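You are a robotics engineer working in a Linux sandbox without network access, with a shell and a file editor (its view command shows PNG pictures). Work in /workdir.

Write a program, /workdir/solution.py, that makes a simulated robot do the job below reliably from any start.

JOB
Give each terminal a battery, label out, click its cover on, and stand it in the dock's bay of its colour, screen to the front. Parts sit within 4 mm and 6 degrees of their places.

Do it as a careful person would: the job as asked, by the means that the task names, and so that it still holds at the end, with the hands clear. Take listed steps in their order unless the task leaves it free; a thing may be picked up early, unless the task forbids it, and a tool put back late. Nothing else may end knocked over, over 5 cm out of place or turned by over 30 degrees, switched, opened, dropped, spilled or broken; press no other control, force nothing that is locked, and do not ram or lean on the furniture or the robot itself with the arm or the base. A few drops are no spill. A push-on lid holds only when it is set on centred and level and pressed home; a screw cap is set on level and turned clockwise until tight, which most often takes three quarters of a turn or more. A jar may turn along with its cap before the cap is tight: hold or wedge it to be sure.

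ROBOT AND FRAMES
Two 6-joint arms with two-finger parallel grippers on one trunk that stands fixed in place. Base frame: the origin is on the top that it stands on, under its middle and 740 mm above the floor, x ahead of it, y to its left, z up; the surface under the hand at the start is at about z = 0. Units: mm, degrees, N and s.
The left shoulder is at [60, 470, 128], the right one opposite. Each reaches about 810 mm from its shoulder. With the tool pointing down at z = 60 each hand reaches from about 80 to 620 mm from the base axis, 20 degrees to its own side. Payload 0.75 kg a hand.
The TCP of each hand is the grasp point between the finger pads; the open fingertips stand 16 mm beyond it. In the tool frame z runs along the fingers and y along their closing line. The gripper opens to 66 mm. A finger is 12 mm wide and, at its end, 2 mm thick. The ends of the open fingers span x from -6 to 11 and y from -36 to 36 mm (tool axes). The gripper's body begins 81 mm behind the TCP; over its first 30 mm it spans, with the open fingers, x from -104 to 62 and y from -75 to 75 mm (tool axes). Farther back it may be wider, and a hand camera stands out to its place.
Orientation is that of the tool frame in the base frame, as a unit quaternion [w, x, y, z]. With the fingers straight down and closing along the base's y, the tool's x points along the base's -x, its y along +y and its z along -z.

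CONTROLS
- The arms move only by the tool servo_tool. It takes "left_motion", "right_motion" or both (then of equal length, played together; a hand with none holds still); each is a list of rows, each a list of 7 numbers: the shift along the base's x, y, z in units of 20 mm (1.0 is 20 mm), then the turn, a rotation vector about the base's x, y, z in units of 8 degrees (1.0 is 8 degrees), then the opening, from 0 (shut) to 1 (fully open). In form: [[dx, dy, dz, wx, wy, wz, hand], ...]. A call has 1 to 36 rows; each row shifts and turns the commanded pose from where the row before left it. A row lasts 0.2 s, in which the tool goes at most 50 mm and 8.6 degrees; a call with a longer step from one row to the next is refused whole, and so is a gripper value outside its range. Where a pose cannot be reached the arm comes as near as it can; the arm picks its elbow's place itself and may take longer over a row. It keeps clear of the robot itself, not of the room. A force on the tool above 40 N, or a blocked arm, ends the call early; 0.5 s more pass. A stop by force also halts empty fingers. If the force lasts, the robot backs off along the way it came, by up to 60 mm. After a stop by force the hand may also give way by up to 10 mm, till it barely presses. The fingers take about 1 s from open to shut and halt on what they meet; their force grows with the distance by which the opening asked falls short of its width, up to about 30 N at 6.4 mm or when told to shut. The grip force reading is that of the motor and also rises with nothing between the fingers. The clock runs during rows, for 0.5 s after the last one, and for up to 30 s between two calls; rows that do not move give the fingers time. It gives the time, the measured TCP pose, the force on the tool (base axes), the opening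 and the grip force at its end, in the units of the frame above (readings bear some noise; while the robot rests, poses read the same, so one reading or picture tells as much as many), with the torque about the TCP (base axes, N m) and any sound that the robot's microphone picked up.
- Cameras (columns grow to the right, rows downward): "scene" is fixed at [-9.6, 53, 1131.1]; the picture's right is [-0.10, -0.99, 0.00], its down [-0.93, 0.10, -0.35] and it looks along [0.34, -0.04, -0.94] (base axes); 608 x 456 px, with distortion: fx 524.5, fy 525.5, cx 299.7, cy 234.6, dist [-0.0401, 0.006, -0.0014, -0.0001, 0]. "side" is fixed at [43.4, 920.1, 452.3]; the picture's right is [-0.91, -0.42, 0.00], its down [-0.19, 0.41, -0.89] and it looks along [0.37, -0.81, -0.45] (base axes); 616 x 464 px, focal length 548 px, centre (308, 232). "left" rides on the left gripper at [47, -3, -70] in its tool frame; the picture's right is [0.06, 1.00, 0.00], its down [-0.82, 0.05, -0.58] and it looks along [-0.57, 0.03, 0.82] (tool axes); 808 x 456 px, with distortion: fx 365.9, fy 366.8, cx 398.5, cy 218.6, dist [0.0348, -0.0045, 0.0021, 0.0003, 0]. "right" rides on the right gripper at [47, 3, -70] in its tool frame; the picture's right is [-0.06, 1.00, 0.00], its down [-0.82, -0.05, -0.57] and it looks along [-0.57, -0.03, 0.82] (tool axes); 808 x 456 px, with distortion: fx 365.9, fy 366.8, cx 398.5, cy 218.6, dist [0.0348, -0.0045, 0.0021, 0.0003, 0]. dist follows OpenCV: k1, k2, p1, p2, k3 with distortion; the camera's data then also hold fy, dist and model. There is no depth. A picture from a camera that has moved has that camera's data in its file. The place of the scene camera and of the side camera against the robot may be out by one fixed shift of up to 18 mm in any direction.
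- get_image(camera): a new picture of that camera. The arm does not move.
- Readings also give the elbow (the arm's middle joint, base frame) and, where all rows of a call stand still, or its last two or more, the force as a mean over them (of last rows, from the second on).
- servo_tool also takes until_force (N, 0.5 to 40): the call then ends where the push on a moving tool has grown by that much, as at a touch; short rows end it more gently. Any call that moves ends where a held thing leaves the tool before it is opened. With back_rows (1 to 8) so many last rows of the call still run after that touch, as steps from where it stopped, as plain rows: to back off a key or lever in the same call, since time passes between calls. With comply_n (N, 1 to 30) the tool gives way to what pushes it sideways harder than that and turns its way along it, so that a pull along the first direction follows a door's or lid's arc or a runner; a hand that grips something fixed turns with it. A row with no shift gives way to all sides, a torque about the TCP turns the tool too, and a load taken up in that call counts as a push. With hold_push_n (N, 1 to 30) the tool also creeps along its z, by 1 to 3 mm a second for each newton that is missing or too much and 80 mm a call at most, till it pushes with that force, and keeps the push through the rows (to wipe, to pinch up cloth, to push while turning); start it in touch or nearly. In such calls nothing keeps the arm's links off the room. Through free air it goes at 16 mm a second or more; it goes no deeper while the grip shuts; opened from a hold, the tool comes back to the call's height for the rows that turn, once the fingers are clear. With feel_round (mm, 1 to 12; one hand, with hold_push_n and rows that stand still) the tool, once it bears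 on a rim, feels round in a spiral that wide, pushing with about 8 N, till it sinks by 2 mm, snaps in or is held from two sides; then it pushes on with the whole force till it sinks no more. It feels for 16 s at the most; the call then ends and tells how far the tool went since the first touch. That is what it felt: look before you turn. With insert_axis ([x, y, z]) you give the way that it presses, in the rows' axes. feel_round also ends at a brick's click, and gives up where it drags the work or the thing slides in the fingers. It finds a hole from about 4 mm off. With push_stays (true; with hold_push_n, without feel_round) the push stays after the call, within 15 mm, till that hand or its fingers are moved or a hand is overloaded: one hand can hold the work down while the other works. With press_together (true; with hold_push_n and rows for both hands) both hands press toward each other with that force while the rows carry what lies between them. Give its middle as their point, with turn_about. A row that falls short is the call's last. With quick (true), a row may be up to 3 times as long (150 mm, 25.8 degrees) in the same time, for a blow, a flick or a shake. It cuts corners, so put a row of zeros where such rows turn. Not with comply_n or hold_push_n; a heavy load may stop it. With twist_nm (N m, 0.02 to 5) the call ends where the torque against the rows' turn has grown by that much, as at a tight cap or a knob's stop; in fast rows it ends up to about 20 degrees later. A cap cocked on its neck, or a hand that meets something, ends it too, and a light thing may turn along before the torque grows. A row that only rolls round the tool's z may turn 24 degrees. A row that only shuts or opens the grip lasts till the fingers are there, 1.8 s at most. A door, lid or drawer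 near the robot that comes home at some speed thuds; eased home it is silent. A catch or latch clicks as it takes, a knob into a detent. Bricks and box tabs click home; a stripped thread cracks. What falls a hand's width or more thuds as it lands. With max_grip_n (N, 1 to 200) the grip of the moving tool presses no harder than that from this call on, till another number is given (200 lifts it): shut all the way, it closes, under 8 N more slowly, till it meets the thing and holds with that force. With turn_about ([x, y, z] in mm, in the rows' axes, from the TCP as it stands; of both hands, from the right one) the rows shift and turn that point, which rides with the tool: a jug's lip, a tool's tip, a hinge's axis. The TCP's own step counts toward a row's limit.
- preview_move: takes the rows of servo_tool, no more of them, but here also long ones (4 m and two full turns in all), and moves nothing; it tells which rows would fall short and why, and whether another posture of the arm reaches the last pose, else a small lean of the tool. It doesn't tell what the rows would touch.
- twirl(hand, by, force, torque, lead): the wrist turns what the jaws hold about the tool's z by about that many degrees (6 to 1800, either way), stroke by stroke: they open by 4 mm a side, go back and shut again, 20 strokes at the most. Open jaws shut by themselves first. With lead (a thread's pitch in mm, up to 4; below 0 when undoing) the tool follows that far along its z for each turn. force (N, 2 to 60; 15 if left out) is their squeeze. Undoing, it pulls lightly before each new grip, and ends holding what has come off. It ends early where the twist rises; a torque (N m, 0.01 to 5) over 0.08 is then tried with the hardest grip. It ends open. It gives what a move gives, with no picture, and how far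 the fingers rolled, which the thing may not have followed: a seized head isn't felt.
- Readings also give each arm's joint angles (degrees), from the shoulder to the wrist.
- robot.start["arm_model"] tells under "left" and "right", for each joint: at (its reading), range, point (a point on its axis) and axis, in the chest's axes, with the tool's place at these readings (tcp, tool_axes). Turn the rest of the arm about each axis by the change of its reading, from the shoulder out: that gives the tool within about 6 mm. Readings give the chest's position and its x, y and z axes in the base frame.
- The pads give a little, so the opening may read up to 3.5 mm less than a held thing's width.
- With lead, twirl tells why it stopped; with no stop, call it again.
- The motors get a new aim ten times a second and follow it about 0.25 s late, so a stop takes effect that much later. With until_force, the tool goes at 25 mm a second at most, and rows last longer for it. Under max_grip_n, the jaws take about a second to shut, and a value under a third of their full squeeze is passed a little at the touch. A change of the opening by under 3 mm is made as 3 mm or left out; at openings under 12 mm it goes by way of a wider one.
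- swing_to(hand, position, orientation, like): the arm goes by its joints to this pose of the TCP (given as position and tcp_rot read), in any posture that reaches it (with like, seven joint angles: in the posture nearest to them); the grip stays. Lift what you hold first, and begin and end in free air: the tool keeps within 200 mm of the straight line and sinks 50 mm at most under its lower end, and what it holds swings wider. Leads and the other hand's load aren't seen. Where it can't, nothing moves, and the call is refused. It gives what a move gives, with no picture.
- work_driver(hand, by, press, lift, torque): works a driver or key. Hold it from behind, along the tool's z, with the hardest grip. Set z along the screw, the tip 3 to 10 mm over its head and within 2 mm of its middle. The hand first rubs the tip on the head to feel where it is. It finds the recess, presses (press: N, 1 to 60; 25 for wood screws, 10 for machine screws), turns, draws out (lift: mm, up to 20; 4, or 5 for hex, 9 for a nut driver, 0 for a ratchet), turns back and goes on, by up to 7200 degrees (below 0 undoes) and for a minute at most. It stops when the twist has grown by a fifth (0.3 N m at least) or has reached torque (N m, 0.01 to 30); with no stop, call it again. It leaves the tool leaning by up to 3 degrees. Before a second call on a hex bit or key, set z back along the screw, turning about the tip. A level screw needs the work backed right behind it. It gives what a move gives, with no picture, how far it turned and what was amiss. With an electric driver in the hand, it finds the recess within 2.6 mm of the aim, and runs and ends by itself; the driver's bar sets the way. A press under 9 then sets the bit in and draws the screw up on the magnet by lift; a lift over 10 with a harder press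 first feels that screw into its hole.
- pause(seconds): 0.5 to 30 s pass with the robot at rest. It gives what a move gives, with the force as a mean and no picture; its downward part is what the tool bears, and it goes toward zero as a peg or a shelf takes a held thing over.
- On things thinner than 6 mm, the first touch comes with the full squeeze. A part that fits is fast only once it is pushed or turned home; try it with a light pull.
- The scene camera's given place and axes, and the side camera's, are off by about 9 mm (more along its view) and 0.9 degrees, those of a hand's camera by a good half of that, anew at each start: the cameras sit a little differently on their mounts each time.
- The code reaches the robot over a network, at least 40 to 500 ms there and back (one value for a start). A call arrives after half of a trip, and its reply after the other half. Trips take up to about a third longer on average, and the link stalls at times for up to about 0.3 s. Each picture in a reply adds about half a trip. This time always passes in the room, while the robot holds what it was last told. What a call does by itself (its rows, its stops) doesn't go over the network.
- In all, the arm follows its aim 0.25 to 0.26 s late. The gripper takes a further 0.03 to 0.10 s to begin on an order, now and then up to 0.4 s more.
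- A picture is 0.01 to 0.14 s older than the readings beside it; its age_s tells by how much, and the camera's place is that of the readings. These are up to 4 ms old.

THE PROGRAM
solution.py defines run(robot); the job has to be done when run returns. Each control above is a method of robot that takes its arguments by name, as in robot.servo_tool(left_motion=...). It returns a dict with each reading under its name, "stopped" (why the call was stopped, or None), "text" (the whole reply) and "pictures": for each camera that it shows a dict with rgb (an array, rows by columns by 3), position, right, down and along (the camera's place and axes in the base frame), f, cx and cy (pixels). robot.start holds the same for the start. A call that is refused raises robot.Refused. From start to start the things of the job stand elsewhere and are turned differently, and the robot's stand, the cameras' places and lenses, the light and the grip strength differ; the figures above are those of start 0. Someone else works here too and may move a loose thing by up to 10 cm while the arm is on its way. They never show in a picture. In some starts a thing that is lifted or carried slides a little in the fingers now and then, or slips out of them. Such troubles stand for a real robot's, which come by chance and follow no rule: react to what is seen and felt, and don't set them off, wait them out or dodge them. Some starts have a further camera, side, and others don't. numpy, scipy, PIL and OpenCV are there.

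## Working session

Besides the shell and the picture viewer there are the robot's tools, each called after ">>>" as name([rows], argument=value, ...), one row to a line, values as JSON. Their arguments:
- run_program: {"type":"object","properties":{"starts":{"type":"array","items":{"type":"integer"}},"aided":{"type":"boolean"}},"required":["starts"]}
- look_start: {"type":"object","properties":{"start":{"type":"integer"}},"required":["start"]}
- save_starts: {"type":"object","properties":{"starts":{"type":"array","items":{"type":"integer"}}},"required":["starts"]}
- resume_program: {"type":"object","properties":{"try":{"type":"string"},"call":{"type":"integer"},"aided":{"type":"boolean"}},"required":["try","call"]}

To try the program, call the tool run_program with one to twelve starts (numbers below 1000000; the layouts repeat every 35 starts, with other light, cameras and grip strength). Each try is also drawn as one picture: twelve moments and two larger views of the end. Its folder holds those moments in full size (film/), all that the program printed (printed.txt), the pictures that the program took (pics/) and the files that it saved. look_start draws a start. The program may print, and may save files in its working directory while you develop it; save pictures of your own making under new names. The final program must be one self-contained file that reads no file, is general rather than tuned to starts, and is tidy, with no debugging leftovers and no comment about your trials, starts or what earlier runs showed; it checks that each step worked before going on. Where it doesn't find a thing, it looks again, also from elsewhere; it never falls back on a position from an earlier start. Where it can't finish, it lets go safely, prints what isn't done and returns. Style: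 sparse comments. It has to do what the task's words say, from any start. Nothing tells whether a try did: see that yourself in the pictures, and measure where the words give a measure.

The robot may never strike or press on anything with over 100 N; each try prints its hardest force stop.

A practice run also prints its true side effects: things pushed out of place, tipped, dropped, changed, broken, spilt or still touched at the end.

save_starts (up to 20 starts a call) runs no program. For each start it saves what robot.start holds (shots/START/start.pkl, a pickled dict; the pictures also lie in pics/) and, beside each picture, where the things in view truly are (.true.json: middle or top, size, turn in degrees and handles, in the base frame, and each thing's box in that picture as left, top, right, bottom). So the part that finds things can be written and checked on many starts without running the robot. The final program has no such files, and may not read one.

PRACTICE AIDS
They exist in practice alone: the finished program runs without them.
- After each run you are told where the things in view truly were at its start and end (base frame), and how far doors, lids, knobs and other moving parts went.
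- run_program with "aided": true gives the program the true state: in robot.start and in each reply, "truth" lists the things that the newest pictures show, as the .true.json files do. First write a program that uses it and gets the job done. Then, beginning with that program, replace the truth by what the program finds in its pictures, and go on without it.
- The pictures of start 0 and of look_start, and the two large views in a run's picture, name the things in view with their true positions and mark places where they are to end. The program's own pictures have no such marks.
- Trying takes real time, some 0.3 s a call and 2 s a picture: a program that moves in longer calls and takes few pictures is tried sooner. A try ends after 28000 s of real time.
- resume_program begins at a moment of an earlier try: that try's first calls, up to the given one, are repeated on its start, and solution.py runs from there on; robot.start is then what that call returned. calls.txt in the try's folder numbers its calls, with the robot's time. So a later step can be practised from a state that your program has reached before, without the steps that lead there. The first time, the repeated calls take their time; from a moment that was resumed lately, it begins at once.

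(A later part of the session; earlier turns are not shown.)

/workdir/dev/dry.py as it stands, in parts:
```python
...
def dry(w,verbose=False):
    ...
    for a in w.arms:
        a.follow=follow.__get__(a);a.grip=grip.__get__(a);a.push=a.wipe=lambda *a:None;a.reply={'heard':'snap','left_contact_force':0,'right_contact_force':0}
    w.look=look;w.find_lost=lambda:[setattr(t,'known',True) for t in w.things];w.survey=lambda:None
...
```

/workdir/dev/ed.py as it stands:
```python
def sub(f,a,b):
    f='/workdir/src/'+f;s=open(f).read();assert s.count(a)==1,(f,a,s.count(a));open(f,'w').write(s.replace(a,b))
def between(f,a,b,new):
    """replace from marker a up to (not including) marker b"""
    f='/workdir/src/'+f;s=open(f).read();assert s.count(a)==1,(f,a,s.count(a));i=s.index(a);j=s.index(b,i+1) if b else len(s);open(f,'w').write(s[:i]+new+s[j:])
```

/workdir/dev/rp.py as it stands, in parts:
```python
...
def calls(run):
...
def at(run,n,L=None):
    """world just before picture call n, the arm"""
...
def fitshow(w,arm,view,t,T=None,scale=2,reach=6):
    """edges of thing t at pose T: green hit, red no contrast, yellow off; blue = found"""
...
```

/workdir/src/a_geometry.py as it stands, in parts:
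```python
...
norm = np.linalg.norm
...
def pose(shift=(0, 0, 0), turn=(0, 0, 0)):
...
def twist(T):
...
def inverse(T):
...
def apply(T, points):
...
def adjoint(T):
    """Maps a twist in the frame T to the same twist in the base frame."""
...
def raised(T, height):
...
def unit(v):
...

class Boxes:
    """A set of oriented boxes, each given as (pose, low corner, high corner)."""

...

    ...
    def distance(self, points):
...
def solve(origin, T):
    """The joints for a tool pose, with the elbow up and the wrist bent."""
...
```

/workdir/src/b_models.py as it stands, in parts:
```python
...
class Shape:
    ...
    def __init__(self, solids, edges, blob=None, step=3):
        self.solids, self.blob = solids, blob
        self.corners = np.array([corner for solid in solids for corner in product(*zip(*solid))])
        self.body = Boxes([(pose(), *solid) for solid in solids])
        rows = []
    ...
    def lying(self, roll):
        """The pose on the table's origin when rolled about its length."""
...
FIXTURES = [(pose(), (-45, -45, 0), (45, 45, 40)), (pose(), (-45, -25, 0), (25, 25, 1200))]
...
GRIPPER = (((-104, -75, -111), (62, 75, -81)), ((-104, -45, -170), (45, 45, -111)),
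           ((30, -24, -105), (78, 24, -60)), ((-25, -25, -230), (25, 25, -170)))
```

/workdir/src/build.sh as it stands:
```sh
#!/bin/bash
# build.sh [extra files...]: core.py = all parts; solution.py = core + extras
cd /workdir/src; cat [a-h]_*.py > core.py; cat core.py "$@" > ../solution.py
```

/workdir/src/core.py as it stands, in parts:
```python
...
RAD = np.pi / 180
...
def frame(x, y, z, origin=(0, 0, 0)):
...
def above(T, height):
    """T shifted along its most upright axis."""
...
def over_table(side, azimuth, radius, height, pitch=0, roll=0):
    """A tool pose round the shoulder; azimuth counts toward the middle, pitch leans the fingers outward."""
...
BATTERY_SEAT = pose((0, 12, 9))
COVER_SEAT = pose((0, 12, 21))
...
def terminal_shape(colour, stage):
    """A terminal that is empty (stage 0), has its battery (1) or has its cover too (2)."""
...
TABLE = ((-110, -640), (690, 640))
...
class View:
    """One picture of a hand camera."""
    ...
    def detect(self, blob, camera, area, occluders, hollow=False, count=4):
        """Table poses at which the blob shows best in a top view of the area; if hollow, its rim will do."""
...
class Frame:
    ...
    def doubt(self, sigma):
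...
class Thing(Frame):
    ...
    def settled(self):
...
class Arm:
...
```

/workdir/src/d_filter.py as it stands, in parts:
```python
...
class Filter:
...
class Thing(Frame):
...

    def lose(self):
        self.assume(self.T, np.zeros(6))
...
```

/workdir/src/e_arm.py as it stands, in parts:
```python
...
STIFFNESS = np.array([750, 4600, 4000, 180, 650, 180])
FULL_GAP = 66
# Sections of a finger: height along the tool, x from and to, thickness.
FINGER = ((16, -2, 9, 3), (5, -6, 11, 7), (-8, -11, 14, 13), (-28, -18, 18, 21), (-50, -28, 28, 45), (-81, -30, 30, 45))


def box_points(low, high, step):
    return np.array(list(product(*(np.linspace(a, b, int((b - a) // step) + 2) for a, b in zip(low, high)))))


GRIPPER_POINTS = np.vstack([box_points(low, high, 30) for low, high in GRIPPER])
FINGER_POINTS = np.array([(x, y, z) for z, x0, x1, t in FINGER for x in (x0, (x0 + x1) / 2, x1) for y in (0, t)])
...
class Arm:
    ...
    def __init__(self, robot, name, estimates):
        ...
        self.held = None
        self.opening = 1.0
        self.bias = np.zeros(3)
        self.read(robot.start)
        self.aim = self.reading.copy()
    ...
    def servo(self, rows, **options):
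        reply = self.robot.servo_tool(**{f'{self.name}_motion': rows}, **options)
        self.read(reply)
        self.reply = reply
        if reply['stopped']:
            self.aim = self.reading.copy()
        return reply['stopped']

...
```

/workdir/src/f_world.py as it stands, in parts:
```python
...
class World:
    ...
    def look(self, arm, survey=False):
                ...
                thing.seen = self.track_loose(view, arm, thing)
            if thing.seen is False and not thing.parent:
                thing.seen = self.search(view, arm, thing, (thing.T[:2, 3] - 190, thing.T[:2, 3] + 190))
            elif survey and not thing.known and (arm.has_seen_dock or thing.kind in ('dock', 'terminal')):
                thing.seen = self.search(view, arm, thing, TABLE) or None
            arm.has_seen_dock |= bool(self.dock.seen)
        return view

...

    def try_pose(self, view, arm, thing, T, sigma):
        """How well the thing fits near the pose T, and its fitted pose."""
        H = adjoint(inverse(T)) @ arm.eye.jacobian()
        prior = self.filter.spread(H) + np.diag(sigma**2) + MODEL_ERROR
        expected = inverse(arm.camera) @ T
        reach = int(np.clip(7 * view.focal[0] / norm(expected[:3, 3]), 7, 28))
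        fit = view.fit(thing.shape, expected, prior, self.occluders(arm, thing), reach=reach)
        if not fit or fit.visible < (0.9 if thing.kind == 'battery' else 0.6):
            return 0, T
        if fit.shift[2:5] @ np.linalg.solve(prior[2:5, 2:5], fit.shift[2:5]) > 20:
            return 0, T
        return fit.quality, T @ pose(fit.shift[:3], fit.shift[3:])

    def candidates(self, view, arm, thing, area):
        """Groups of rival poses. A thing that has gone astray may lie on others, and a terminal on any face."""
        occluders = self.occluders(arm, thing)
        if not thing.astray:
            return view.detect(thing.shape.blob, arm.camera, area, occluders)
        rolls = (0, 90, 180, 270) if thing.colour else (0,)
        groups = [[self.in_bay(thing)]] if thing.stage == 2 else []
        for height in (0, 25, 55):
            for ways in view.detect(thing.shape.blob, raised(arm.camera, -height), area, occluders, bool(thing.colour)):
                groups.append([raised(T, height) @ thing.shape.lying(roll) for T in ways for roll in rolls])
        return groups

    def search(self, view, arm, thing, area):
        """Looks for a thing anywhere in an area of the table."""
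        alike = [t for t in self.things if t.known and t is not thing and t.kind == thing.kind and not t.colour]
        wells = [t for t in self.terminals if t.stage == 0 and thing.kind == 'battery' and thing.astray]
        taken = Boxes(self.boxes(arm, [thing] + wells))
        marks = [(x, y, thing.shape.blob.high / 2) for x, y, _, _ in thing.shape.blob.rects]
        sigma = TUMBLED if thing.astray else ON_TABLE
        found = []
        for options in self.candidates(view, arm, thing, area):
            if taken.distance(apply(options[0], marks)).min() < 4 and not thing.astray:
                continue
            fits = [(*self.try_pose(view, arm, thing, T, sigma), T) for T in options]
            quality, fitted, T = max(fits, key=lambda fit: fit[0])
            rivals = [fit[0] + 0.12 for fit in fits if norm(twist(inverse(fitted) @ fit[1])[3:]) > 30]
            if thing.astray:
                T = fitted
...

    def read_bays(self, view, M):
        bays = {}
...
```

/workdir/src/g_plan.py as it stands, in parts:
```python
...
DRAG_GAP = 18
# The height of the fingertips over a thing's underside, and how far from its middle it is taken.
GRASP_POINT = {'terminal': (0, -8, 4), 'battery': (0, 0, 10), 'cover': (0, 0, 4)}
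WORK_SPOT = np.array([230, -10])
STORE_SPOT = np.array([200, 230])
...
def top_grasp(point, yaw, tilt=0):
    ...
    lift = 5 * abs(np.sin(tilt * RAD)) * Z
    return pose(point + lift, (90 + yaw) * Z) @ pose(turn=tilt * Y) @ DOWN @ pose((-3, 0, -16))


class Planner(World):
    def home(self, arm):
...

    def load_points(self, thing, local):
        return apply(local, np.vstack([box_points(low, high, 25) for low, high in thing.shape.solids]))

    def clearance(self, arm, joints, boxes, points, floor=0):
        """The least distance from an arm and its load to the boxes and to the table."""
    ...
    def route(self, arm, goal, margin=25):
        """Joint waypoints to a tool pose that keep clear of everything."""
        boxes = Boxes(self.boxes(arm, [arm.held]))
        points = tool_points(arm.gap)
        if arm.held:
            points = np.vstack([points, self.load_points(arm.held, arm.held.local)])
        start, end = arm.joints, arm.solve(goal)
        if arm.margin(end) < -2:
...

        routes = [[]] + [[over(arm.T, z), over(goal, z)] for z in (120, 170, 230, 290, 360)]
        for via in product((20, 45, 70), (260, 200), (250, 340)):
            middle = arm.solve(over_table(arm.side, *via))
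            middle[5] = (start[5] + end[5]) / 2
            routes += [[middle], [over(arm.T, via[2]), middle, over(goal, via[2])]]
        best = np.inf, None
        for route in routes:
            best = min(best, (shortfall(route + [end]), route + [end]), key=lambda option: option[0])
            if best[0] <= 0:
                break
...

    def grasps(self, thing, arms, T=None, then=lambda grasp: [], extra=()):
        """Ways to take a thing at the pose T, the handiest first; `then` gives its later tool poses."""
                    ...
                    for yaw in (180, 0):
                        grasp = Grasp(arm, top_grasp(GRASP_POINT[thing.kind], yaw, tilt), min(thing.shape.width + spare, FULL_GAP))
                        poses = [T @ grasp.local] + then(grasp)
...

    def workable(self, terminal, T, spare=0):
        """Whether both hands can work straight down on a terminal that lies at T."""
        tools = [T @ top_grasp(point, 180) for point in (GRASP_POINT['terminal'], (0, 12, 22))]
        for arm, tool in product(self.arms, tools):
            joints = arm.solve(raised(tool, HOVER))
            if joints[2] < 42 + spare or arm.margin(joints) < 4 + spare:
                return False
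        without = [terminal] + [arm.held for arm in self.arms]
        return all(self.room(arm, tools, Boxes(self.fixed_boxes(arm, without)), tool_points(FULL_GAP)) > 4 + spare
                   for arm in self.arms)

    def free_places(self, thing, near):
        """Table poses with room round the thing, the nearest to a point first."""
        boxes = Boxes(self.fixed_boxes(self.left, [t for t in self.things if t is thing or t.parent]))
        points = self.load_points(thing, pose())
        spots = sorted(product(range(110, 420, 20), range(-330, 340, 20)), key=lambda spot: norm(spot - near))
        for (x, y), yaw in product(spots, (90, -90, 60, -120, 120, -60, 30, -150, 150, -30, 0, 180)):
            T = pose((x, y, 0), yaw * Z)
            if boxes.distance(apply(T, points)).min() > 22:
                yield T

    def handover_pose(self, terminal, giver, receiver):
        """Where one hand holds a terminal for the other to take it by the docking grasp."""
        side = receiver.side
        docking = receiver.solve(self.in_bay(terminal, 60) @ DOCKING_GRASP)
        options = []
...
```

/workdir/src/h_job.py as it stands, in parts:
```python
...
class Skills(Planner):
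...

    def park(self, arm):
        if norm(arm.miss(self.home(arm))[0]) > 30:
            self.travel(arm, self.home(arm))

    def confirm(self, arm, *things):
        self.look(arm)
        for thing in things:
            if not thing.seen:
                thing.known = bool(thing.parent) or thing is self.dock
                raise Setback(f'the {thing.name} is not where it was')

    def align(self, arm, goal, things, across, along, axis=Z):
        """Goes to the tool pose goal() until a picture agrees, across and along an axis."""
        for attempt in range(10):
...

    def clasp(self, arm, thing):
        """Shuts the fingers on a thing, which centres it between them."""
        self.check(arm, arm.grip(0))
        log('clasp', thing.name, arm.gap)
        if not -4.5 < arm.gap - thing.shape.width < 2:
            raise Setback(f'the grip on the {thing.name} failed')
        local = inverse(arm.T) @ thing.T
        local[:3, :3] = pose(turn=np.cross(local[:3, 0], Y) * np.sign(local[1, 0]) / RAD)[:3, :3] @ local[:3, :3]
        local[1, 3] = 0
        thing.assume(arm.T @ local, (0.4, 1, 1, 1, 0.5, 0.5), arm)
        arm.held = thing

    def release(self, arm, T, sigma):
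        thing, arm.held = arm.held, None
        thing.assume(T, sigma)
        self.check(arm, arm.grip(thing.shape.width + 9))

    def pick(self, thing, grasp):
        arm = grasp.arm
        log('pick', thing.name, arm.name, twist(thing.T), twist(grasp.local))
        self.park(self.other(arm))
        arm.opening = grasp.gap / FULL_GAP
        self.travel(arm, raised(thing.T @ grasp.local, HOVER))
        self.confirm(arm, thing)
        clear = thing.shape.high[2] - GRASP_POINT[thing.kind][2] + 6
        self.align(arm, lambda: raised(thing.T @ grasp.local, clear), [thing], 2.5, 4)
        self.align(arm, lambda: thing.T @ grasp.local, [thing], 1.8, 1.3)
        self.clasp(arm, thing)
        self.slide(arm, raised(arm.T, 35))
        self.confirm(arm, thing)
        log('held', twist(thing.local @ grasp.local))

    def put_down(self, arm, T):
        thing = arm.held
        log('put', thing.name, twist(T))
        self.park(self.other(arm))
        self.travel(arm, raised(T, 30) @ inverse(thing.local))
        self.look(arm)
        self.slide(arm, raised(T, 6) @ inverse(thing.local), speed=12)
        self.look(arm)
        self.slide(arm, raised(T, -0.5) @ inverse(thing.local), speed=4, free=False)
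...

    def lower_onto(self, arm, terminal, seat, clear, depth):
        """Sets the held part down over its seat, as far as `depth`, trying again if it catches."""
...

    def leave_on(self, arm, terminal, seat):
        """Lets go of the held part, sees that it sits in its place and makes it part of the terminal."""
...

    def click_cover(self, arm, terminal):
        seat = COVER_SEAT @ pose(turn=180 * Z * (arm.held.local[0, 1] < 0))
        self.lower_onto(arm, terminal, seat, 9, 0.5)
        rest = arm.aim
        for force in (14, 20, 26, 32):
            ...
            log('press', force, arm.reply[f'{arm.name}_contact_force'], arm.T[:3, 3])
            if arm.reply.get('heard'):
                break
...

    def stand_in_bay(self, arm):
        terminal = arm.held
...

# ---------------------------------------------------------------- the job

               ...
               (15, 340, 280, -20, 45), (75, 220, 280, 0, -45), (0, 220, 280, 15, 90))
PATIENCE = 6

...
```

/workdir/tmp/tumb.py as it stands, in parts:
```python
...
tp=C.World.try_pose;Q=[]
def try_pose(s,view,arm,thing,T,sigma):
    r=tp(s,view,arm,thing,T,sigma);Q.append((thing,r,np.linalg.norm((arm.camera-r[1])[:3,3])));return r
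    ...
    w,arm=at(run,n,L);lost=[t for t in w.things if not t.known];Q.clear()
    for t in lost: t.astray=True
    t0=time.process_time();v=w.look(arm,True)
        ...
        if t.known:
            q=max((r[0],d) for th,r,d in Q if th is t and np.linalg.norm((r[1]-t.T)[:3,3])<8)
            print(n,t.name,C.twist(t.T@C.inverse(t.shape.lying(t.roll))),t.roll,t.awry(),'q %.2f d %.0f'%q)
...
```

View /workdir/tmp/m.png

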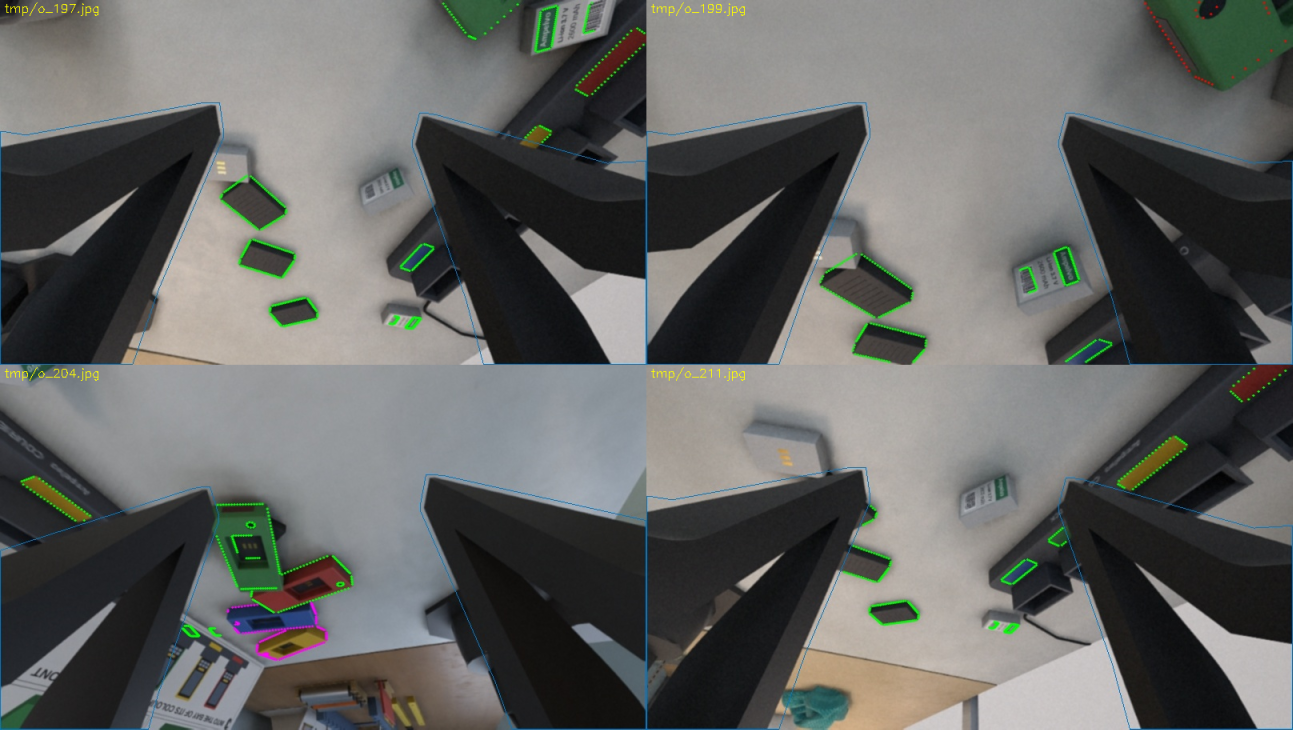

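```bash
cd /workdir; cat > tmp/e.py <<'E'
from ed import *
between('f_world.py','            if thing.seen is False and not thing.parent:','            arm.has_seen_dock |=','''            if thing.seen is False and not thing.parent:
                thing.seen = self.search(view, arm, thing, thing.surroundings(190))
            elif survey and not thing.known and (arm.has_seen_dock or thing.kind in ('dock', 'terminal')):
                thing.seen = (thing.astray and self.search_tumbled(view, arm, thing)
                              or self.search(view, arm, thing, TABLE) or None)
''')
sub('d_filter.py','''    def lose(self):''','''    def surroundings(self, reach):
        return self.T[:2, 3] - reach, self.T[:2, 3] + reach

    def lose(self):''')
between('f_world.py','    def try_pose(','    def read_bays(','''    def try_pose(self, view, arm, thing, T, sigma):
        """How well the thing fits near the pose T, and its fitted pose."""
        H = adjoint(inverse(T)) @ arm.eye.jacobian()
        prior = self.filter.spread(H) + np.diag(sigma**2) + MODEL_ERROR
        expected = inverse(arm.camera) @ T
        reach = int(np.clip(7 * view.focal[0] / norm(expected[:3, 3]), 7, 28))
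        fit = view.fit(thing.shape, expected, prior, self.occluders(arm, thing), reach=reach)
        if not fit or fit.visible < (0.9 if thing.kind == 'battery' else 0.6):
            return 0, T
        if fit.shift[2:5] @ np.linalg.solve(prior[2:5, 2:5], fit.shift[2:5]) > 20:
            return 0, T
        return fit.quality, T @ pose(fit.shift[:3], fit.shift[3:])

    def best_pose(self, view, arm, thing, rivals, sigma):
        """Which of some poses fits clearly best, as (quality, fitted pose, pose); None if none does."""
        fits = [(*self.try_pose(view, arm, thing, T, sigma), T) for T in rivals]
        quality, fitted, _ = best = max(fits, key=lambda fit: fit[0])
        if any(q > quality - 0.12 and norm(twist(inverse(fitted) @ T)[3:]) > 30 for q, T, _ in fits):
            return None
        ray = unit((fitted - arm.camera)[:3, 3])
        alike = [t for t in self.things if t.known and t is not thing and t.shape is thing.shape]
        distinct = all(norm(np.cross((t.T - fitted)[:3, 3], ray)) > 16 for t in alike)
        return best if distinct and quality > 0.72 else None

    def adopt(self, view, arm, thing, fitted, T, sigma):
        M = inverse(arm.camera) @ fitted
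        if thing is self.dock and not self.read_bays(view, M):
            return False
        if not (thing.known and self.track(view, arm, thing, M)):
            thing.assume(T, sigma)
            thing.known = bool(self.track(view, arm, thing, M))
        return thing.known

    def search(self, view, arm, thing, area):
        """Looks for a thing that lies flat anywhere in an area of the table."""
        blob, taken = thing.shape.blob, Boxes(self.boxes(arm, [thing]))
        marks = [(x, y, blob.high / 2) for x, y, _, _ in blob.rects]
        found = [best for rivals in view.detect(blob, arm.camera, area, self.occluders(arm, thing))
                 if taken.distance(apply(rivals[0], marks)).min() > 4
                 and (best := self.best_pose(view, arm, thing, rivals, ON_TABLE))]
        return bool(found) and self.adopt(view, arm, thing, *max(found, key=lambda best: best[0])[1:], ON_TABLE)

    def search_tumbled(self, view, arm, thing):
        """Looks for a thing that may lean or lie on others; a terminal may be on any face, or in its bay."""
        shape, terminal = thing.shape, thing.kind == 'terminal'
        area, occluders = TABLE if terminal else thing.surroundings(160), self.occluders(arm, thing)
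        groups = [[self.in_bay(thing)]] if thing.stage == 2 else []
        for height in (0, 25, 55):
            for ways in view.detect(shape.blob, raised(arm.camera, -height), area, occluders, hollow=terminal):
                groups.append([raised(T, height) @ shape.lying(roll) for T in ways for roll in range(0, 1 + 270 * terminal, 90)])
        wells = [t for t in self.terminals if t.stage == 0 and thing.kind == 'battery']
        solid = Boxes(self.boxes(arm, [thing, self.dock] + wells))
        supports = Boxes(FIXTURES + [box for t in self.things if t.known for box in t.boxes()])
        fits = filter(None, (self.best_pose(view, arm, thing, rivals, TUMBLED) for rivals in groups))
        for _, T, _ in sorted(fits, key=lambda best: -best[0]):
            points = apply(T, shape.surface)
            lowest = points[:, 2].min()
            if -9 < lowest and min(lowest, supports.distance(points).min()) < 7 and solid.distance(points).mean() > 3:
                return self.adopt(view, arm, thing, T, T, TUMBLED)
        return False

''')
sub('b_models.py','''        self.body = Boxes(''','''        self.surface = np.vstack([box_points(low, high, 25) for low, high in solids])
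        self.body = Boxes(''')
sub('e_arm.py','''def box_points(low, high, step):
    return np.array(list(product(*(np.linspace(a, b, int((b - a) // step) + 2) for a, b in zip(low, high)))))


''','')
sub('e_arm.py','''(-81, -30, 30, 45))


GRIPPER''','''(-81, -30, 30, 45))
GRIPPER''')
sub('a_geometry.py','''class Boxes:''','''def box_points(low, high, step):
    return np.array(list(product(*(np.linspace(a, b, int((b - a) // step) + 2) for a, b in zip(low, high)))))


class Boxes:''')
sub('b_models.py','''        self.corners = np.array([corner for solid in solids for corner in product(*zip(*solid))])
''','')
sub('b_models.py','self.corners','self.surface')
E
./py tmp/e.py; src/build.sh; sed -i 's/if th is t and np.linalg.norm((r\[1\]-t.T)\[:3,3\])<8/if th is t/; s/for t in lost: t.astray=True/for t in lost: t.astray=True;t.surroundings=lambda r:C.TABLE/' tmp/tumb.py; ./py tmp/tumb.py 024_start37 190 233; ./py tmp/tumb.py 024_start43 194 236
```

```text
190 green terminal [ 269.8 -210.2   -0.6    0.7    0.3   12.7] 180 False q 0.81 d 452
195 red terminal [299.6 270.4  -0.    0.    0.   -4.9] 0 False q 1.00 d 391
201 red terminal [299.9 270.    0.2  -0.    0.1  -4.9] 0 False q 0.89 d 434
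208 green terminal [ 269.7 -208.8    0.4    1.     0.3   12.6] 180 False q 0.86 d 353
213 cover [111.4 -31.3   1.7  -3.2  -0.8  20.9] 0 False q 1.00 d 282
216 green terminal [ 270.  -209.8   -0.2    0.5    0.    13.1] 180 False q 0.81 d 414
216 cover [111.5 -30.7  -0.3   0.9   0.9  20.7] 0 False q 1.00 d 296
218 cover [111.6 -30.2   0.6   0.8   0.3  20.7] 0 False q 1.00 d 200
224 green terminal [ 270.1 -210.4   -0.6    0.4    0.1   12.9] 180 False q 0.86 d 363
224 cover [ 261.1 -180.1   20.5    1.7    0.8   12.9] 0 True q 0.91 d 365
226 cover [111.5 -30.4   0.   -0.   -0.4  20.9] 0 False q 1.00 d 156
228 cover [111.2 -31.6  -1.1   0.2   0.2  20.7] 0 False q 1.00 d 406
231 red terminal [300.4 272.3  -1.2   0.6   0.   -4.7] 0 False q 0.82 d 366
199 battery [356.  -79.9   2.2 -18.  -14.2 -44.1] 0 True q 0.91 d 268
201 battery [347.3 -75.9   5.3 -23.9   7.  -54.1] 0 True q 0.73 d 397
204 battery [ 475.1  272.8   27.2   -0.     1.4 -108.6] 0 True q 0.83 d 420
```

```bash
cd /workdir; cat > tmp/e.py <<'E'
from ed import *
g='g_plan.py'
sub(g,'''# The height of the fingertips over a thing's underside, and how far from its middle it is taken.
GRASP_POINT = {'terminal': (0, -8, 4), 'battery': (0, 0, 10), 'cover': (0, 0, 4)}
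''','''# How far along its length from the middle a thing is taken, and how deep the fingertips go.
GRIPS = {'terminal': (-8, 17), 'battery': (0, 8), 'cover': (0, 7.6)}
# The roll at which a thing is set down; from its side it is tipped onto its screen.
SET_DOWN = {0: 0, 90: 40, 180: 180, 270: -40}
''')
sub(g,'''class Planner(World):''','''BACK_GRASP = top_grasp((0, -8, 4), 180)


class Planner(World):''')
between(g,'    def load_points(','    def clearance(','''    def load(self, arm):
        """Points on a hand and on what it holds, in the tool frame."""
        points = tool_points(arm.gap)
        return np.vstack([points, apply(arm.held.local, arm.held.shape.surface)]) if arm.held else points

''')
sub(g,'''        boxes = Boxes(self.boxes(arm, [arm.held]))
        points = tool_points(arm.gap)
        if arm.held:
            points = np.vstack([points, self.load_points(arm.held, arm.held.local)])
''','''        boxes, points = Boxes(self.boxes(arm, [arm.held])), self.load(arm)
''')
between(g,'        routes = [[]] +','        best = np.inf','''        routes = [[]]
        for z in (75, 95, 125, 170, 230, 290, 360):
            rise, fall = over(arm.T, z), over(goal, z)
            routes.append([rise, fall])
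            for azimuth, radius in product((45, 20, 70), (330, 260, 200)) if z in (95, 230, 360) else ():
                middle = arm.solve(over_table(arm.side, azimuth, radius, z))
                middle[5] = (start[5] + end[5]) / 2
                routes += [[middle], [rise, middle, fall]] if arm.margin(middle) > 10 else []
''')
between(g,'    def grasps(','    def workable(','''    def can_take(self, thing, grasp, T, wanted, later=(), extra=()):
        """Whether a grasp has the wanted room on a thing at T and at its later poses."""
        poses = [above(P, height) @ grasp.local for P in (T, *later) for height in (0, HOVER)]
        boxes = Boxes(self.fixed_boxes(grasp.arm, [thing]) + list(extra))
        return self.room(grasp.arm, poses, boxes, tool_points(grasp.gap)) > wanted

    def grasp(self, thing, T, arms=None, least_tilt=-90, **options):
        """The handiest way to take a thing at the pose T from above, if there is one."""
        lying = thing.shape.lying(thing.roll)
        along, depth = GRIPS[thing.kind]
        point = (0, along, apply(lying, thing.shape.solids[0])[:, 2].max() - depth)
        width = np.ptp(apply(lying, thing.shape.surface)[:, 0])
        for wanted, spare, count in ((7, 16, 1), (5, 10, 5), (1.5, 7, 7)):
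            for arm, tilt, yaw in product(arms or self.arms, (0, 12, -12, 24, -24, 34, -34)[:count], (180, 0)):
                grasp = Grasp(arm, inverse(lying) @ top_grasp(point, yaw, tilt), min(width + spare, FULL_GAP))
                if tilt >= least_tilt and self.can_take(thing, grasp, T, wanted, **options):
                    return grasp
        return None

    def docking_grasp(self, terminal):
        return Grasp(self.left if self.bays[terminal.colour] > 0 else self.right, DOCKING_GRASP, FULL_GAP)

    def drag(self, thing):
        """A fingertip hold on the top of a thing and a pose to slide it to at which it can be taken."""
        boxes = Boxes(self.fixed_boxes(self.left, [thing]))
        outline = apply(thing.T, thing.shape.surface)
        tight = min(boxes.distance(outline).min() - 1, 6)
        lying = thing.shape.lying(thing.roll)
        along = (-38, 12, 12)[thing.stage] if thing.kind == 'terminal' else 0
        touch = (0, along, apply(lying, thing.shape.surface)[:, 2].max())
        for distance, heading in product((50, 75, 100, 130), range(0, 360, 20)):
            shift = pose(turn=heading * Z)[:3, 0] * distance
            T = pose(shift) @ thing.T
            if (not np.all(np.abs(T[:2, 3] - np.mean(TABLE, 0)) < np.ptp(TABLE, 0) / 2 - 90)
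                    or min(boxes.distance(outline + k * shift).min() for k in np.linspace(0.1, 1.1, 9)) < tight
                    or not self.grasp(thing, pose(0.7 * shift) @ thing.T) or not self.grasp(thing, T)):
                continue
            for wanted, arm, tilt, yaw in product((10, 2), self.arms, (0, -15, 15, -30, 30), range(0, 360, 30)):
                hold = Grasp(arm, inverse(lying) @ top_grasp(touch, yaw, tilt), DRAG_GAP)
                if self.can_take(thing, hold, thing.T, wanted, [T]):
                    return hold, T
        raise Setback(f'the {thing.name} is out of reach')

''')
between(g,'    def workable(','    def handover_pose(','''    def workable(self, terminal, T, spare=0):
        """Whether the next step can be done on a terminal that lies at T."""
        if terminal.stage == 2 and self.can_take(terminal, self.docking_grasp(terminal), T, 1.5 + spare):
            return True
        tools = [T @ BACK_GRASP, T @ top_grasp((0, 12, 22), 180)]
        for arm, tool in product(self.arms, tools):
            joints = arm.solve(raised(tool, HOVER))
            if joints[2] < 42 + spare or arm.margin(joints) < 4 + spare or T[2, 2] < 0.99:
                return False
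        without = [terminal] + [arm.held for arm in self.arms]
        return all(self.room(arm, tools, Boxes(self.fixed_boxes(arm, without)), tool_points(FULL_GAP)) > 4 + spare
                   for arm in self.arms)

    def free_places(self, thing, near):
        """Poses to set a thing down at with room round it, the nearest to a point first."""
        boxes = Boxes(self.fixed_boxes(self.left, [t for t in self.things if t is thing or t.parent]))
        lying = thing.shape.lying(SET_DOWN[thing.roll])
        points = thing.shape.surface
        spots = sorted(product(range(110, 420, 20), range(-330, 340, 20)), key=lambda spot: norm(spot - near))
        for (x, y), yaw in product(spots, (90, -90, 60, -120, 120, -60, 30, -150, 150, -30, 0, 180)):
            T = pose((x, y, 0), yaw * Z) @ lying
            if boxes.distance(apply(T, points)).min() > (45 if thing.roll % 180 else 22):
                yield T

''')

h='h_job.py'
between(h,'    def confirm(','    def align(','''    def confirm(self, arm, *things):
        self.look(arm)
        for thing in things:
            if not thing.seen:
                if not thing.parent and thing is not self.dock:
                    thing.lose()
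                raise Setback(f'the {thing.name} is not where it was')

''')
between(h,'    def clasp(','    def lower_onto(','''    def clasp(self, arm, thing):
        """Shuts the fingers on a thing, which centres it between them."""
        local = inverse(arm.T) @ thing.T
        across = local[:3, np.abs(local[1, :3]).argmax()]
        local[:3, :3] = pose(turn=np.cross(across, Y) * np.sign(across[1]) / RAD)[:3, :3] @ local[:3, :3]
        span = apply(local, thing.shape.surface)[:, 1]
        local[1, 3] -= (span.min() + span.max()) / 2
        self.check(arm, arm.grip(0))
        log('clasp', thing.name, arm.gap)
        if not -4.5 < arm.gap - np.ptp(span) < 2:
            raise Setback(f'the grip on the {thing.name} failed')
        thing.assume(arm.T @ local, (0.4, 1, 1, 1, 0.5, 0.5), arm)
        arm.held = thing

    def release(self, arm, T, sigma):
        thing, arm.held = arm.held, None
        thing.assume(T, sigma)
        self.check(arm, arm.grip(arm.gap + 9.5))

    def pick(self, thing, grasp):
        arm = grasp.arm

        def over(height):
            return above(thing.T, height) @ grasp.local

        log('pick', thing.name, arm.name, twist(thing.T), twist(grasp.local))
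        self.park(self.other(arm))
        arm.opening = grasp.gap / FULL_GAP
        self.travel(arm, over(HOVER))
        self.confirm(arm, thing)
        top = apply(thing.T, thing.shape.surface)[:, 2].max()
        clear = min(top - apply(over(0), FINGERTIP)[2] + 6, 38)
        self.align(arm, lambda: over(clear), [thing], 2.5, 4)
        self.align(arm, lambda: over(0), [thing], 1.8, 1.3)
        self.clasp(arm, thing)
        self.slide(arm, over(35))
        self.confirm(arm, thing)
        log('held', twist(thing.local @ grasp.local))

    def put_down(self, arm, T):
        thing = arm.held
        log('put', thing.name, twist(T))
        self.park(self.other(arm))
        self.travel(arm, raised(T, 30) @ inverse(thing.local))
        self.look(arm)
        self.slide(arm, raised(T, 6) @ inverse(thing.local), speed=12)
        self.look(arm)
        arm.line(raised(T, -0.5) @ inverse(thing.local), speed=4, free=False)
        self.release(arm, thing.T, ON_TABLE)
        thing.assume(thing.settled(), JUST_PLACED)
        self.slide(arm, arm.T @ pose(-HOVER * Z) if abs(T[2, 0]) > 0.3 else raised(arm.T, HOVER))
        self.confirm(arm, thing)

    def slide_clear(self, thing):
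        """Slides a thing under the fingertips to where it can be taken."""
        (arm, local, gap), T = self.drag(thing)
        log('drag', thing.name, arm.name, twist(thing.T), twist(T), twist(local))
        self.park(self.other(arm))
        arm.opening = gap / FULL_GAP
        self.travel(arm, raised(thing.T @ local, HOVER))
        self.confirm(arm, thing)
        self.align(arm, lambda: raised(thing.T @ local, 5), [thing], 3, 2)
        thing.assume(T, ON_TABLE)
        thing.lose()
        self.check(arm, arm.wipe(raised(T @ local, 5), 5))
        arm.opening = 1.0

''')
between(h,'    def leave_on(','    def click_cover(','''    def attach(self, part, terminal, seat):
        """Makes a part that sits in its place one with the terminal; False if it does not sit there."""
        offset = twist(inverse(terminal.T @ seat) @ part.T)
        if norm(offset[:3]) > 3 or norm(offset[3:]) > 4.5:
            return False
        log('seated', part.name, offset)
        self.things.remove(part)
        terminal.stage += 1
        terminal.shape = terminal_shape(terminal.colour, terminal.stage)
        return True

    def leave_on(self, arm, terminal, seat):
        part = arm.held
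        self.release(arm, terminal.T @ seat, (2, 2, 2, 3, 3, 3))
        self.slide(arm, raised(arm.T, 20))
        terminal.doubt(NUDGE)
        self.confirm(arm, terminal, part)
        if not self.attach(part, terminal, seat):
            raise Setback(f'the {part.name} does not sit in its place')
        self.slide(arm, raised(arm.T, 20))

    def seat_battery(self, arm, terminal):
        tips = apply(inverse(arm.held.local), FINGERTIP)[2]
        self.lower_onto(arm, terminal, BATTERY_SEAT, 15, np.clip(15.5 - tips, 2, 7))
        self.leave_on(arm, terminal, BATTERY_SEAT)

''')
sub('e_arm.py','FULL_GAP = 66\n','FULL_GAP = 66\nFINGERTIP = np.array([3, 0, 16])\n')
sub(g,'pose((-3, 0, -16))','pose(-FINGERTIP)')
sub('f_world.py','NUDGE = ','JUST_PLACED = np.array([3, 3, 0.3, 0.2, 0.2, 3])\nNUDGE = ')
between(h,'    def stand_in_bay(','# ---------------------------------------------------------------- the job','''    def bay_offset(self, terminal):
        return twist(inverse(self.in_bay(terminal)) @ terminal.T)

    def docked(self, terminal):
        if terminal.stage < 2 or terminal.parent or not terminal.known:
            return False
        offset = self.bay_offset(terminal)
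        return abs(offset[1]) < 5 and norm(offset[:3]) < 9 and norm(offset[3:]) < 8

    def stand_in_bay(self, arm):
        terminal = arm.held

        def over(height):
            return self.in_bay(terminal, height) @ inverse(terminal.local)

        def sinks_to(height):
            self.slide(arm, over(height), speed=5, free=False)
            self.confirm(arm, self.dock, terminal)
            log('bay', height, self.bay_offset(terminal), arm.reply[f'{arm.name}_contact_force'])
            return self.bay_offset(terminal)[1] < height + 5

        self.park(self.other(arm))
        self.travel(arm, over(62))
        self.confirm(arm, self.dock, terminal)
        self.align(arm, lambda: over(47), [self.dock, terminal], 4, 5)
        for _ in range(4):
            self.align(arm, lambda: over(36), [self.dock, terminal], 1.2, 3)
            if sinks_to(20) and sinks_to(-1):
                break
            self.slide(arm, raised(arm.T, 40 - self.bay_offset(terminal)[1]), speed=8)
        else:
            raise Setback(f'the {terminal.name} does not go into its bay')
        self.release(arm, self.in_bay(terminal), (1, 2, 1, 1.5, 1.5, 1.5))
        self.slide(arm, arm.T @ pose(-70 * Z))
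        self.confirm(arm, self.dock, terminal)
        log('docked', self.bay_offset(terminal))
        if not self.docked(terminal):
            raise Setback(f'the {terminal.name} does not stand in its bay')


''')
between(h,'PATIENCE = 6',None,'''# The steps that a terminal may take, a failed one counting twice.
PATIENCE = 24


class Job(Skills):
    upset = False

    def lost(self):
        return [thing for thing in self.things if not thing.known]

    def loose(self):
        return [t for t in self.things if t.known and t is not self.dock and not t.parent and not self.docked(t)]

    def view_from(self, arm, T):
        self.travel(arm, T)
        self.look(arm, survey=True)

    def survey(self):
        for arm in self.arms:
            self.park(arm)
        for arm in self.arms:
            for view in DOCK_VIEWS:
                self.view_from(arm, over_table(arm.side, *view))
                if arm.has_seen_dock:
                    break
            self.park(arm)
        for i, view in enumerate(TABLE_VIEWS):
            if i < 4 or self.lost():
                for arm in self.arms:
                    self.view_from(arm, over_table(arm.side, *view))

    def look_round(self, thing):
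        """Looks at a thing's place from several sides, till two views agree on how it lies."""
        sightings = 0
        for arm, T in self.viewpoints(thing.T[:3, 3] * [1, 1, 0]):
            self.park(self.other(arm))
            self.view_from(arm, T)
            if thing.seen is False:
                thing.lose()
            sightings = sightings + bool(thing.seen) if thing.known else 0
            if sightings == 2:
                break
        if thing.known:
            log('found', thing.name, twist(thing.T), thing.roll, thing.awry())
            thing.astray = False
            if not thing.awry():
                thing.assume(thing.settled(), JUST_PLACED)

    def find_lost(self):
        """Looks where each lost thing was last, and then over the whole table."""
        for thing in self.lost():
            if thing.astray:
                self.look_round(thing)
        if self.lost():
            self.survey()
        for thing in self.things:
            if thing.known and thing.astray:
                self.look_round(thing)
        for part, terminal in product(self.loose(), self.loose()):
            if (part.kind, terminal.kind, terminal.stage) == ('battery', 'terminal', 0):
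                self.attach(part, terminal, BATTERY_SEAT)

    def relocate(self, thing, near, suits=lambda T: True):
        if not self.grasp(thing, thing.T):
            self.slide_clear(thing)
            return self.find_lost()
        for T in self.free_places(thing, near):
            if (thing.roll % 180 or suits(T)) and (grasp := self.grasp(thing, thing.T, later=[T])):
                self.pick(thing, grasp)
                return self.put_down(grasp.arm, T)
        raise Setback(f'no place for the {thing.name}')

    def fit_part(self, terminal):
        kind, seat, fit = (('battery', BATTERY_SEAT, self.seat_battery), ('cover', COVER_SEAT, self.click_cover))[terminal.stage]
        parts = sorted((t for t in self.loose() if t.kind == kind), key=lambda t: norm((t.T - self.dock.T)[:2, 3]))
        if not parts:
            raise Setback(f'no {kind} is to be seen')

        def grasp_for(part, T):
            return self.grasp(part, T, self.arms[::-1], least_tilt=-12, later=[raised(terminal.T @ seat, 5)])

        for part in parts:
            if grasp := grasp_for(part, part.T):
                self.pick(part, grasp)
                return fit(grasp.arm, terminal)
        self.relocate(parts[0], STORE_SPOT * [1, -1], lambda T: grasp_for(parts[0], T))

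    def deliver(self, terminal):
        """Takes a finished terminal to its bay, but first moves what would then be shut in."""
        docked = [(self.in_bay(terminal), *solid) for solid in terminal.shape.solids]
        for thing in self.loose():
            if thing is not terminal and self.grasp(thing, thing.T) and not self.grasp(thing, thing.T, extra=docked):
                return self.relocate(thing, STORE_SPOT * np.sign([1, thing.T[1, 3]]),
                                     lambda T: self.grasp(thing, T, extra=docked))
        grasp = self.docking_grasp(terminal)
        if self.can_take(terminal, grasp, terminal.T, 1.5):
            self.pick(terminal, grasp)
        else:
            self.pick(terminal, Grasp(self.other(grasp.arm), BACK_GRASP, FULL_GAP))
            self.hand_over(self.other(grasp.arm), grasp.arm)
        self.stand_in_bay(grasp.arm)

    def advance(self, terminal):
        if not terminal.known or not self.dock.known:
            raise Setback(f'the {terminal.name} or its bay is not to be seen')
        awry = [t for t in self.loose() if t.awry() and not (t is terminal and t.stage == 2 and self.workable(t, t.T))]
        thing = max(awry, key=lambda t: apply(t.T, t.shape.surface)[:, 2].mean(), default=terminal)
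        if thing is not terminal:
            self.relocate(thing, thing.T[:2, 3])
        elif terminal.roll == 180 and terminal.stage < 2:
            raise Setback(f'the {terminal.name} lies on its back')
        elif awry or not self.workable(terminal, terminal.T):
            self.relocate(terminal, WORK_SPOT, lambda T: self.workable(terminal, T, spare=5))
        elif terminal.stage < 2:
            self.fit_part(terminal)
        else:
            self.deliver(terminal)

    def back_off(self, arm):
        goal = raised(arm.T, 45) if arm.held else arm.T @ pose(-60 * Z)
        boxes, points = Boxes(self.boxes(arm, [arm.held])), self.load(arm)
        now, then = (self.clearance(arm, arm.solve(T), boxes, points) for T in (arm.T, goal))
        if not self.parked(arm) and arm.margin(arm.solve(goal)) > -5 and then > min(now, 20) - 3:
            arm.line(goal, speed=12)

    def recover(self):
        """Frees the hands, finds what has gone astray and puts down what is still held."""
        for arm in self.arms:
            arm.grip(0 if arm.held else arm.gap + 8)
            if arm.held and arm.gap < 8:
                arm.held.lose()
                arm.held = None
        for arm in sorted(self.arms, key=lambda arm: bool(arm.held)):
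            self.back_off(arm)
            arm.opening = 0.0 if arm.held else 1.0
        self.find_lost()
        for arm in self.arms:
            if thing := arm.held:
                hold = Grasp(arm, inverse(thing.local), FULL_GAP)
                places = (T for T in self.free_places(thing, arm.T[:2, 3]) if self.can_take(thing, hold, T, 5))
                if (T := next(places, None)) is None:
                    raise Setback(f'no place to put the {thing.name} down')
                self.put_down(arm, T)

    def attempt(self, step, *arguments):
        try:
            if self.upset:
                self.recover()
            self.upset = False
            step(*arguments)
        except Setback as setback:
            print(setback)
            self.upset = True
        return not self.upset

    def finish(self):
        for arm in self.arms:
            self.park(arm)

    def work(self):
        self.attempt(self.survey)
        effort = dict.fromkeys(self.terminals, 0)
        while waiting := [t for t in self.terminals if not self.docked(t) and effort[t] < PATIENCE]:
            terminal = min(waiting, key=lambda t: (-t.stage, norm(t.T[:2, 3] - WORK_SPOT)))
            effort[terminal] += 1 if self.attempt(self.advance, terminal) else 2
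        any(self.attempt(self.finish) for _ in range(3))
        for terminal in self.terminals:
            if not self.docked(terminal):
                missing = ('has no battery, has no cover and ', 'has no cover and ', '')[terminal.stage]
                print(f'Not done: the {terminal.name} {missing}is not in its bay.')


def run(robot):
    Job(robot).work()


''')
sub(h,'''    def park(self, arm):
        if norm(arm.miss(self.home(arm))[0]) > 30:''','''    def parked(self, arm):
        return norm(arm.miss(self.home(arm))[0]) < 30

    def park(self, arm):
        if not self.parked(arm):''')
sub(h,'''        if not terminal.known or not self.dock.known:
''','''        if self.docked(terminal):
            return
        if not terminal.known or not self.dock.known:
''')
sub('e_arm.py','''        reply = self.robot.servo_tool(**{f'{self.name}_motion': rows}, **options)
''','''        try:
            reply = self.robot.servo_tool(**{f'{self.name}_motion': rows}, **options)
        except self.robot.Refused as refusal:
            self.aim = self.reading + self.sag
            return str(refusal)
''')
E
./py tmp/e.py; src/build.sh; sed -i "s/.shape.width/.shape.surface[:,0].max()*2/" dev/dry.py; grep -n "shape.low\|shape.high\|corners" dev/{draw,dry,rp}.py src/x_drop.py
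```

```text
(no output)
```

```bash
cd /workdir; cat > tmp/heard.py <<'E'
from rp import *
for run in sys.argv[1:]:
    L=calls(run);lg=open(f'/workdir/runs/{run}/log.txt').read().split('\n')
    out=[]
    for n,(name,k,r) in enumerate(L):
        if r.get('heard'):
            near=[l.split()[1]+' '+l.split()[2] for l in lg if l and l.split()[0]==str(n) and 'REPLY' not in l and 'sag' not in l]
            out.append((n,name[:3],r['heard'],near))
    print(run,out)
E
./py tmp/heard.py 022_start{22,29,36,37,55,69} 020_start13 024_start37
```

```text
022_start22 [(115, 'ser', 'snap', ['press 20']), (254, 'ser', 'snap', ['press 20']), (402, 'ser', 'snap', ['press 20']), (560, 'ser', 'snap', ['press 20'])]
022_start29 [(106, 'ser', 'snap', ['press 14']), (250, 'ser', 'snap', ['press 14']), (386, 'ser', 'snap', ['press 14']), (507, 'ser', 'snap', ['press 14'])]
022_start36 [(85, 'ser', 'snap', ['press 14']), (220, 'ser', 'snap', ['press 14']), (333, 'ser', 'snap', ['press 20']), (474, 'ser', 'snap', ['press 14'])]
022_start37 [(98, 'ser', 'snap', ['press 14']), (246, 'ser', 'snap', ['press 14']), (388, 'ser', 'snap', ['press 14']), (508, 'ser', 'snap', ['press 20'])]
022_start55 [(120, 'ser', 'snap', ['press 14']), (243, 'ser', 'snap', ['press 14']), (366, 'ser', 'snap', ['press 14']), (519, 'ser', 'snap', ['press 14'])]
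022_start69 [(116, 'ser', 'snap', ['press 14']), (232, 'ser', 'snap', ['press 14']), (367, 'ser', 'snap', ['press 14'])]
020_start13 [(100, 'ser', 'snap', ['press 14']), (229, 'ser', 'snap', ['press 14']), (357, 'ser', 'snap', ['press 14']), (473, 'ser', 'snap', ['press 14'])]
024_start37 [(36, 'ser', 'thud', []), (56, 'ser', 'thud', []), (132, 'ser', 'thud', []), (154, 'ser', 'thud', []), (171, 'ser', 'thud', [])]
```

```bash
cd /workdir; cat > tmp/e.py <<'E'
from ed import *
sub('e_arm.py','''        self.reply = reply
''','''        self.reply = reply
        self.clicks += 'snap' in str(reply.get('heard'))
''')
sub('e_arm.py','''        self.opening = 1.0
''','''        self.opening = 1.0
        self.clicks = 0
''')
h='h_job.py'
sub(h,'''        self.lower_onto(arm, terminal, seat, 9, 0.5)
''','''        clicks = arm.clicks
        self.lower_onto(arm, terminal, seat, 9, 0.5)
''')
sub(h,"if arm.reply.get('heard'):","if arm.clicks > clicks:")
sub(h,'''            arm.opening = 0.0 if arm.held else 1.0
''','''            arm.opening = float(not arm.held)
''')
E
./py tmp/e.py; src/build.sh
cat > src/x_slip.py <<'E'


# ---- forced slips
LIMIT = 16
_travel, _align = Skills.travel, Skills.align


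def main(robot):
    rng = np.random.default_rng(int(abs(robot.start['left_position'][0] * 10) + abs(robot.start['right_position'][1] * 1000)))
    left = [4]

    def chance(arm, p_part, p_low, p_high):
        t = arm.held
        if not t or left[0] <= 0:
            return False
        p = p_part if t.kind != 'terminal' else p_low if t.stage < 2 else p_high
        return rng.random() < p

    def drop(arm):
        left[0] -= 1
        log('SLIP', arm.held.name, arm.held.stage, twist(arm.held.T))
        arm.grip(66)
        arm.grip(0)
        raise Setback('slip')

    def travel(self, arm, goal):
        if chance(arm, 0.2, 0.2, 0.33):
            route = self.route(arm, goal)
            q = np.vstack([np.linspace(a, b, int(np.abs(b - a).max() / 3) + 2)[1:] for a, b in zip([arm.joints] + route, route)])
            k = int(rng.integers(0, len(q)))
            ends = [r for r in route if any(np.allclose(r, x) for x in q[:k])]
            arm.follow(ends + [q[k]])
            drop(arm)
        _travel(self, arm, goal)

    def align(self, arm, *a):
        _align(self, arm, *a)
        if chance(arm, 0.05, 0, 0.04):
            drop(arm)

    Skills.travel, Skills.align = travel, align
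    Job(robot).work()
E
cat > tmp/e.py <<'E'
s=open('/workdir/dev/dry.py').read()
s=s.replace("a.push=a.wipe=lambda *a:None;","a.wipe=lambda *a:None;a.push=(lambda s,*k:setattr(s,'clicks',s.clicks+1)).__get__(a);")
open('/workdir/dev/dry.py','w').write(s)
E
./py tmp/e.py; nproc; for r in 022_start22 022_start29 022_start69 020_start16; do ./py dev/dry.py $r & done; wait
```

```text
2
022_start29 +.....+++++++ [499.7 -11.6   0. ]
picks 20 cpu 17
020_start16 +......++.+++ [441.4 -62.8  -0.6]
picks 19 cpu 18
022_start69 +.....++...++ [442.9 -61.1  -0.2]
picks 20 cpu 19
022_start22 +....++..+.++ [345.6 -62.7   0.2]
picks 20 cpu 39
```

```bash
cd /workdir; cat > tmp/replay.py <<'E'
from rp import *
for run in sys.argv[1:]:
    L=calls(run);lg=[l.split() for l in open(f'/workdir/runs/{run}/log.txt') if ' look ' in l];d=[];tot=0
    for l in lg:
        n=int(l[0])
        if '_' in l[3] or n<40: continue
        w,arm=at(run,n,L);w.look(arm);m=marks(w);tot+=1
        if m!=l[3]: d.append(f'{n}{l[2]} {l[3][:5]}>{m[:5]}')
    print(run,tot,d)
E
./py tmp/replay.py 022_start{29,36} & ./py tmp/replay.py 022_start{41,55}; wait
```

```text
022_start29 214 ['185l +++.+>+_+.+', '269l ++...>++.+.', '271l ++...>++.+.', '308l ..+.+>.._.+', '407l +++..>++++.', '409l +++..>++++.', '413l +++..>++++.']
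022_start36 197 []
022_start41 183 ['393r +++++>+++++', '463l +++..>++++.', '465l +.+..>+++..', '467l +.+..>+++..', '491l +++++>++x++']
022_start55 209 ['498r .....>.....', '538l +.++x>+.+++', '544l ..++x>..+++', '548l +.++x>+.+++']
```

```bash
cd /workdir; cat > tmp/t.py <<'E'
from rp import *
ims=[]
for run,n,i in (('022_start29',185,1),('022_start29',308,2),('022_start41',491,2)):
    w,arm=at(run,n);t=w.things[i];T0=t.T.copy();fit=C.View.fit
    def f(s,shape,*a,**k):
        r=fit(s,shape,*a,**k)
        if shape is t.shape and r: print('   ',r.shift,'q %.2f vis %.2f'%(r.quality,r.visible))
        return r
    C.View.fit=f;print(n,t.name,t.stage,C.twist(T0));v=w.look(arm);C.View.fit=fit;print(C.twist(t.T),t.known)
    ims.append(fitshow(w,arm,v,t,T0,1))
cv2.imwrite('/workdir/tmp/m.png',np.vstack([np.hstack(ims[:2]),np.hstack([ims[2],ims[2]*0])]))
E
./py tmp/t.py
```

```text
185 red terminal 0 [322.  241.8   0.1  -0.   -0.   79.2]
[322.  241.8   0.   -0.   -0.   79.2] False
308 yellow terminal 0 [267.8 430.3  -0.1   0.   -0.   -0.8]
[267.8 430.3  -0.1   0.   -0.   -0.8] False
491 yellow terminal 2 [485.1  30.4  92.4  68.9  68.8  69.4]
    [ 0.5 -1.   0.3 -0.  -0.1  0.1] q 0.57 vis 0.76
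    [ 0.5 -1.   0.3 -0.  -0.2  0.1] q 0.57 vis 0.76
[485.1  30.4  92.4  68.9  68.8  69.4] True
```

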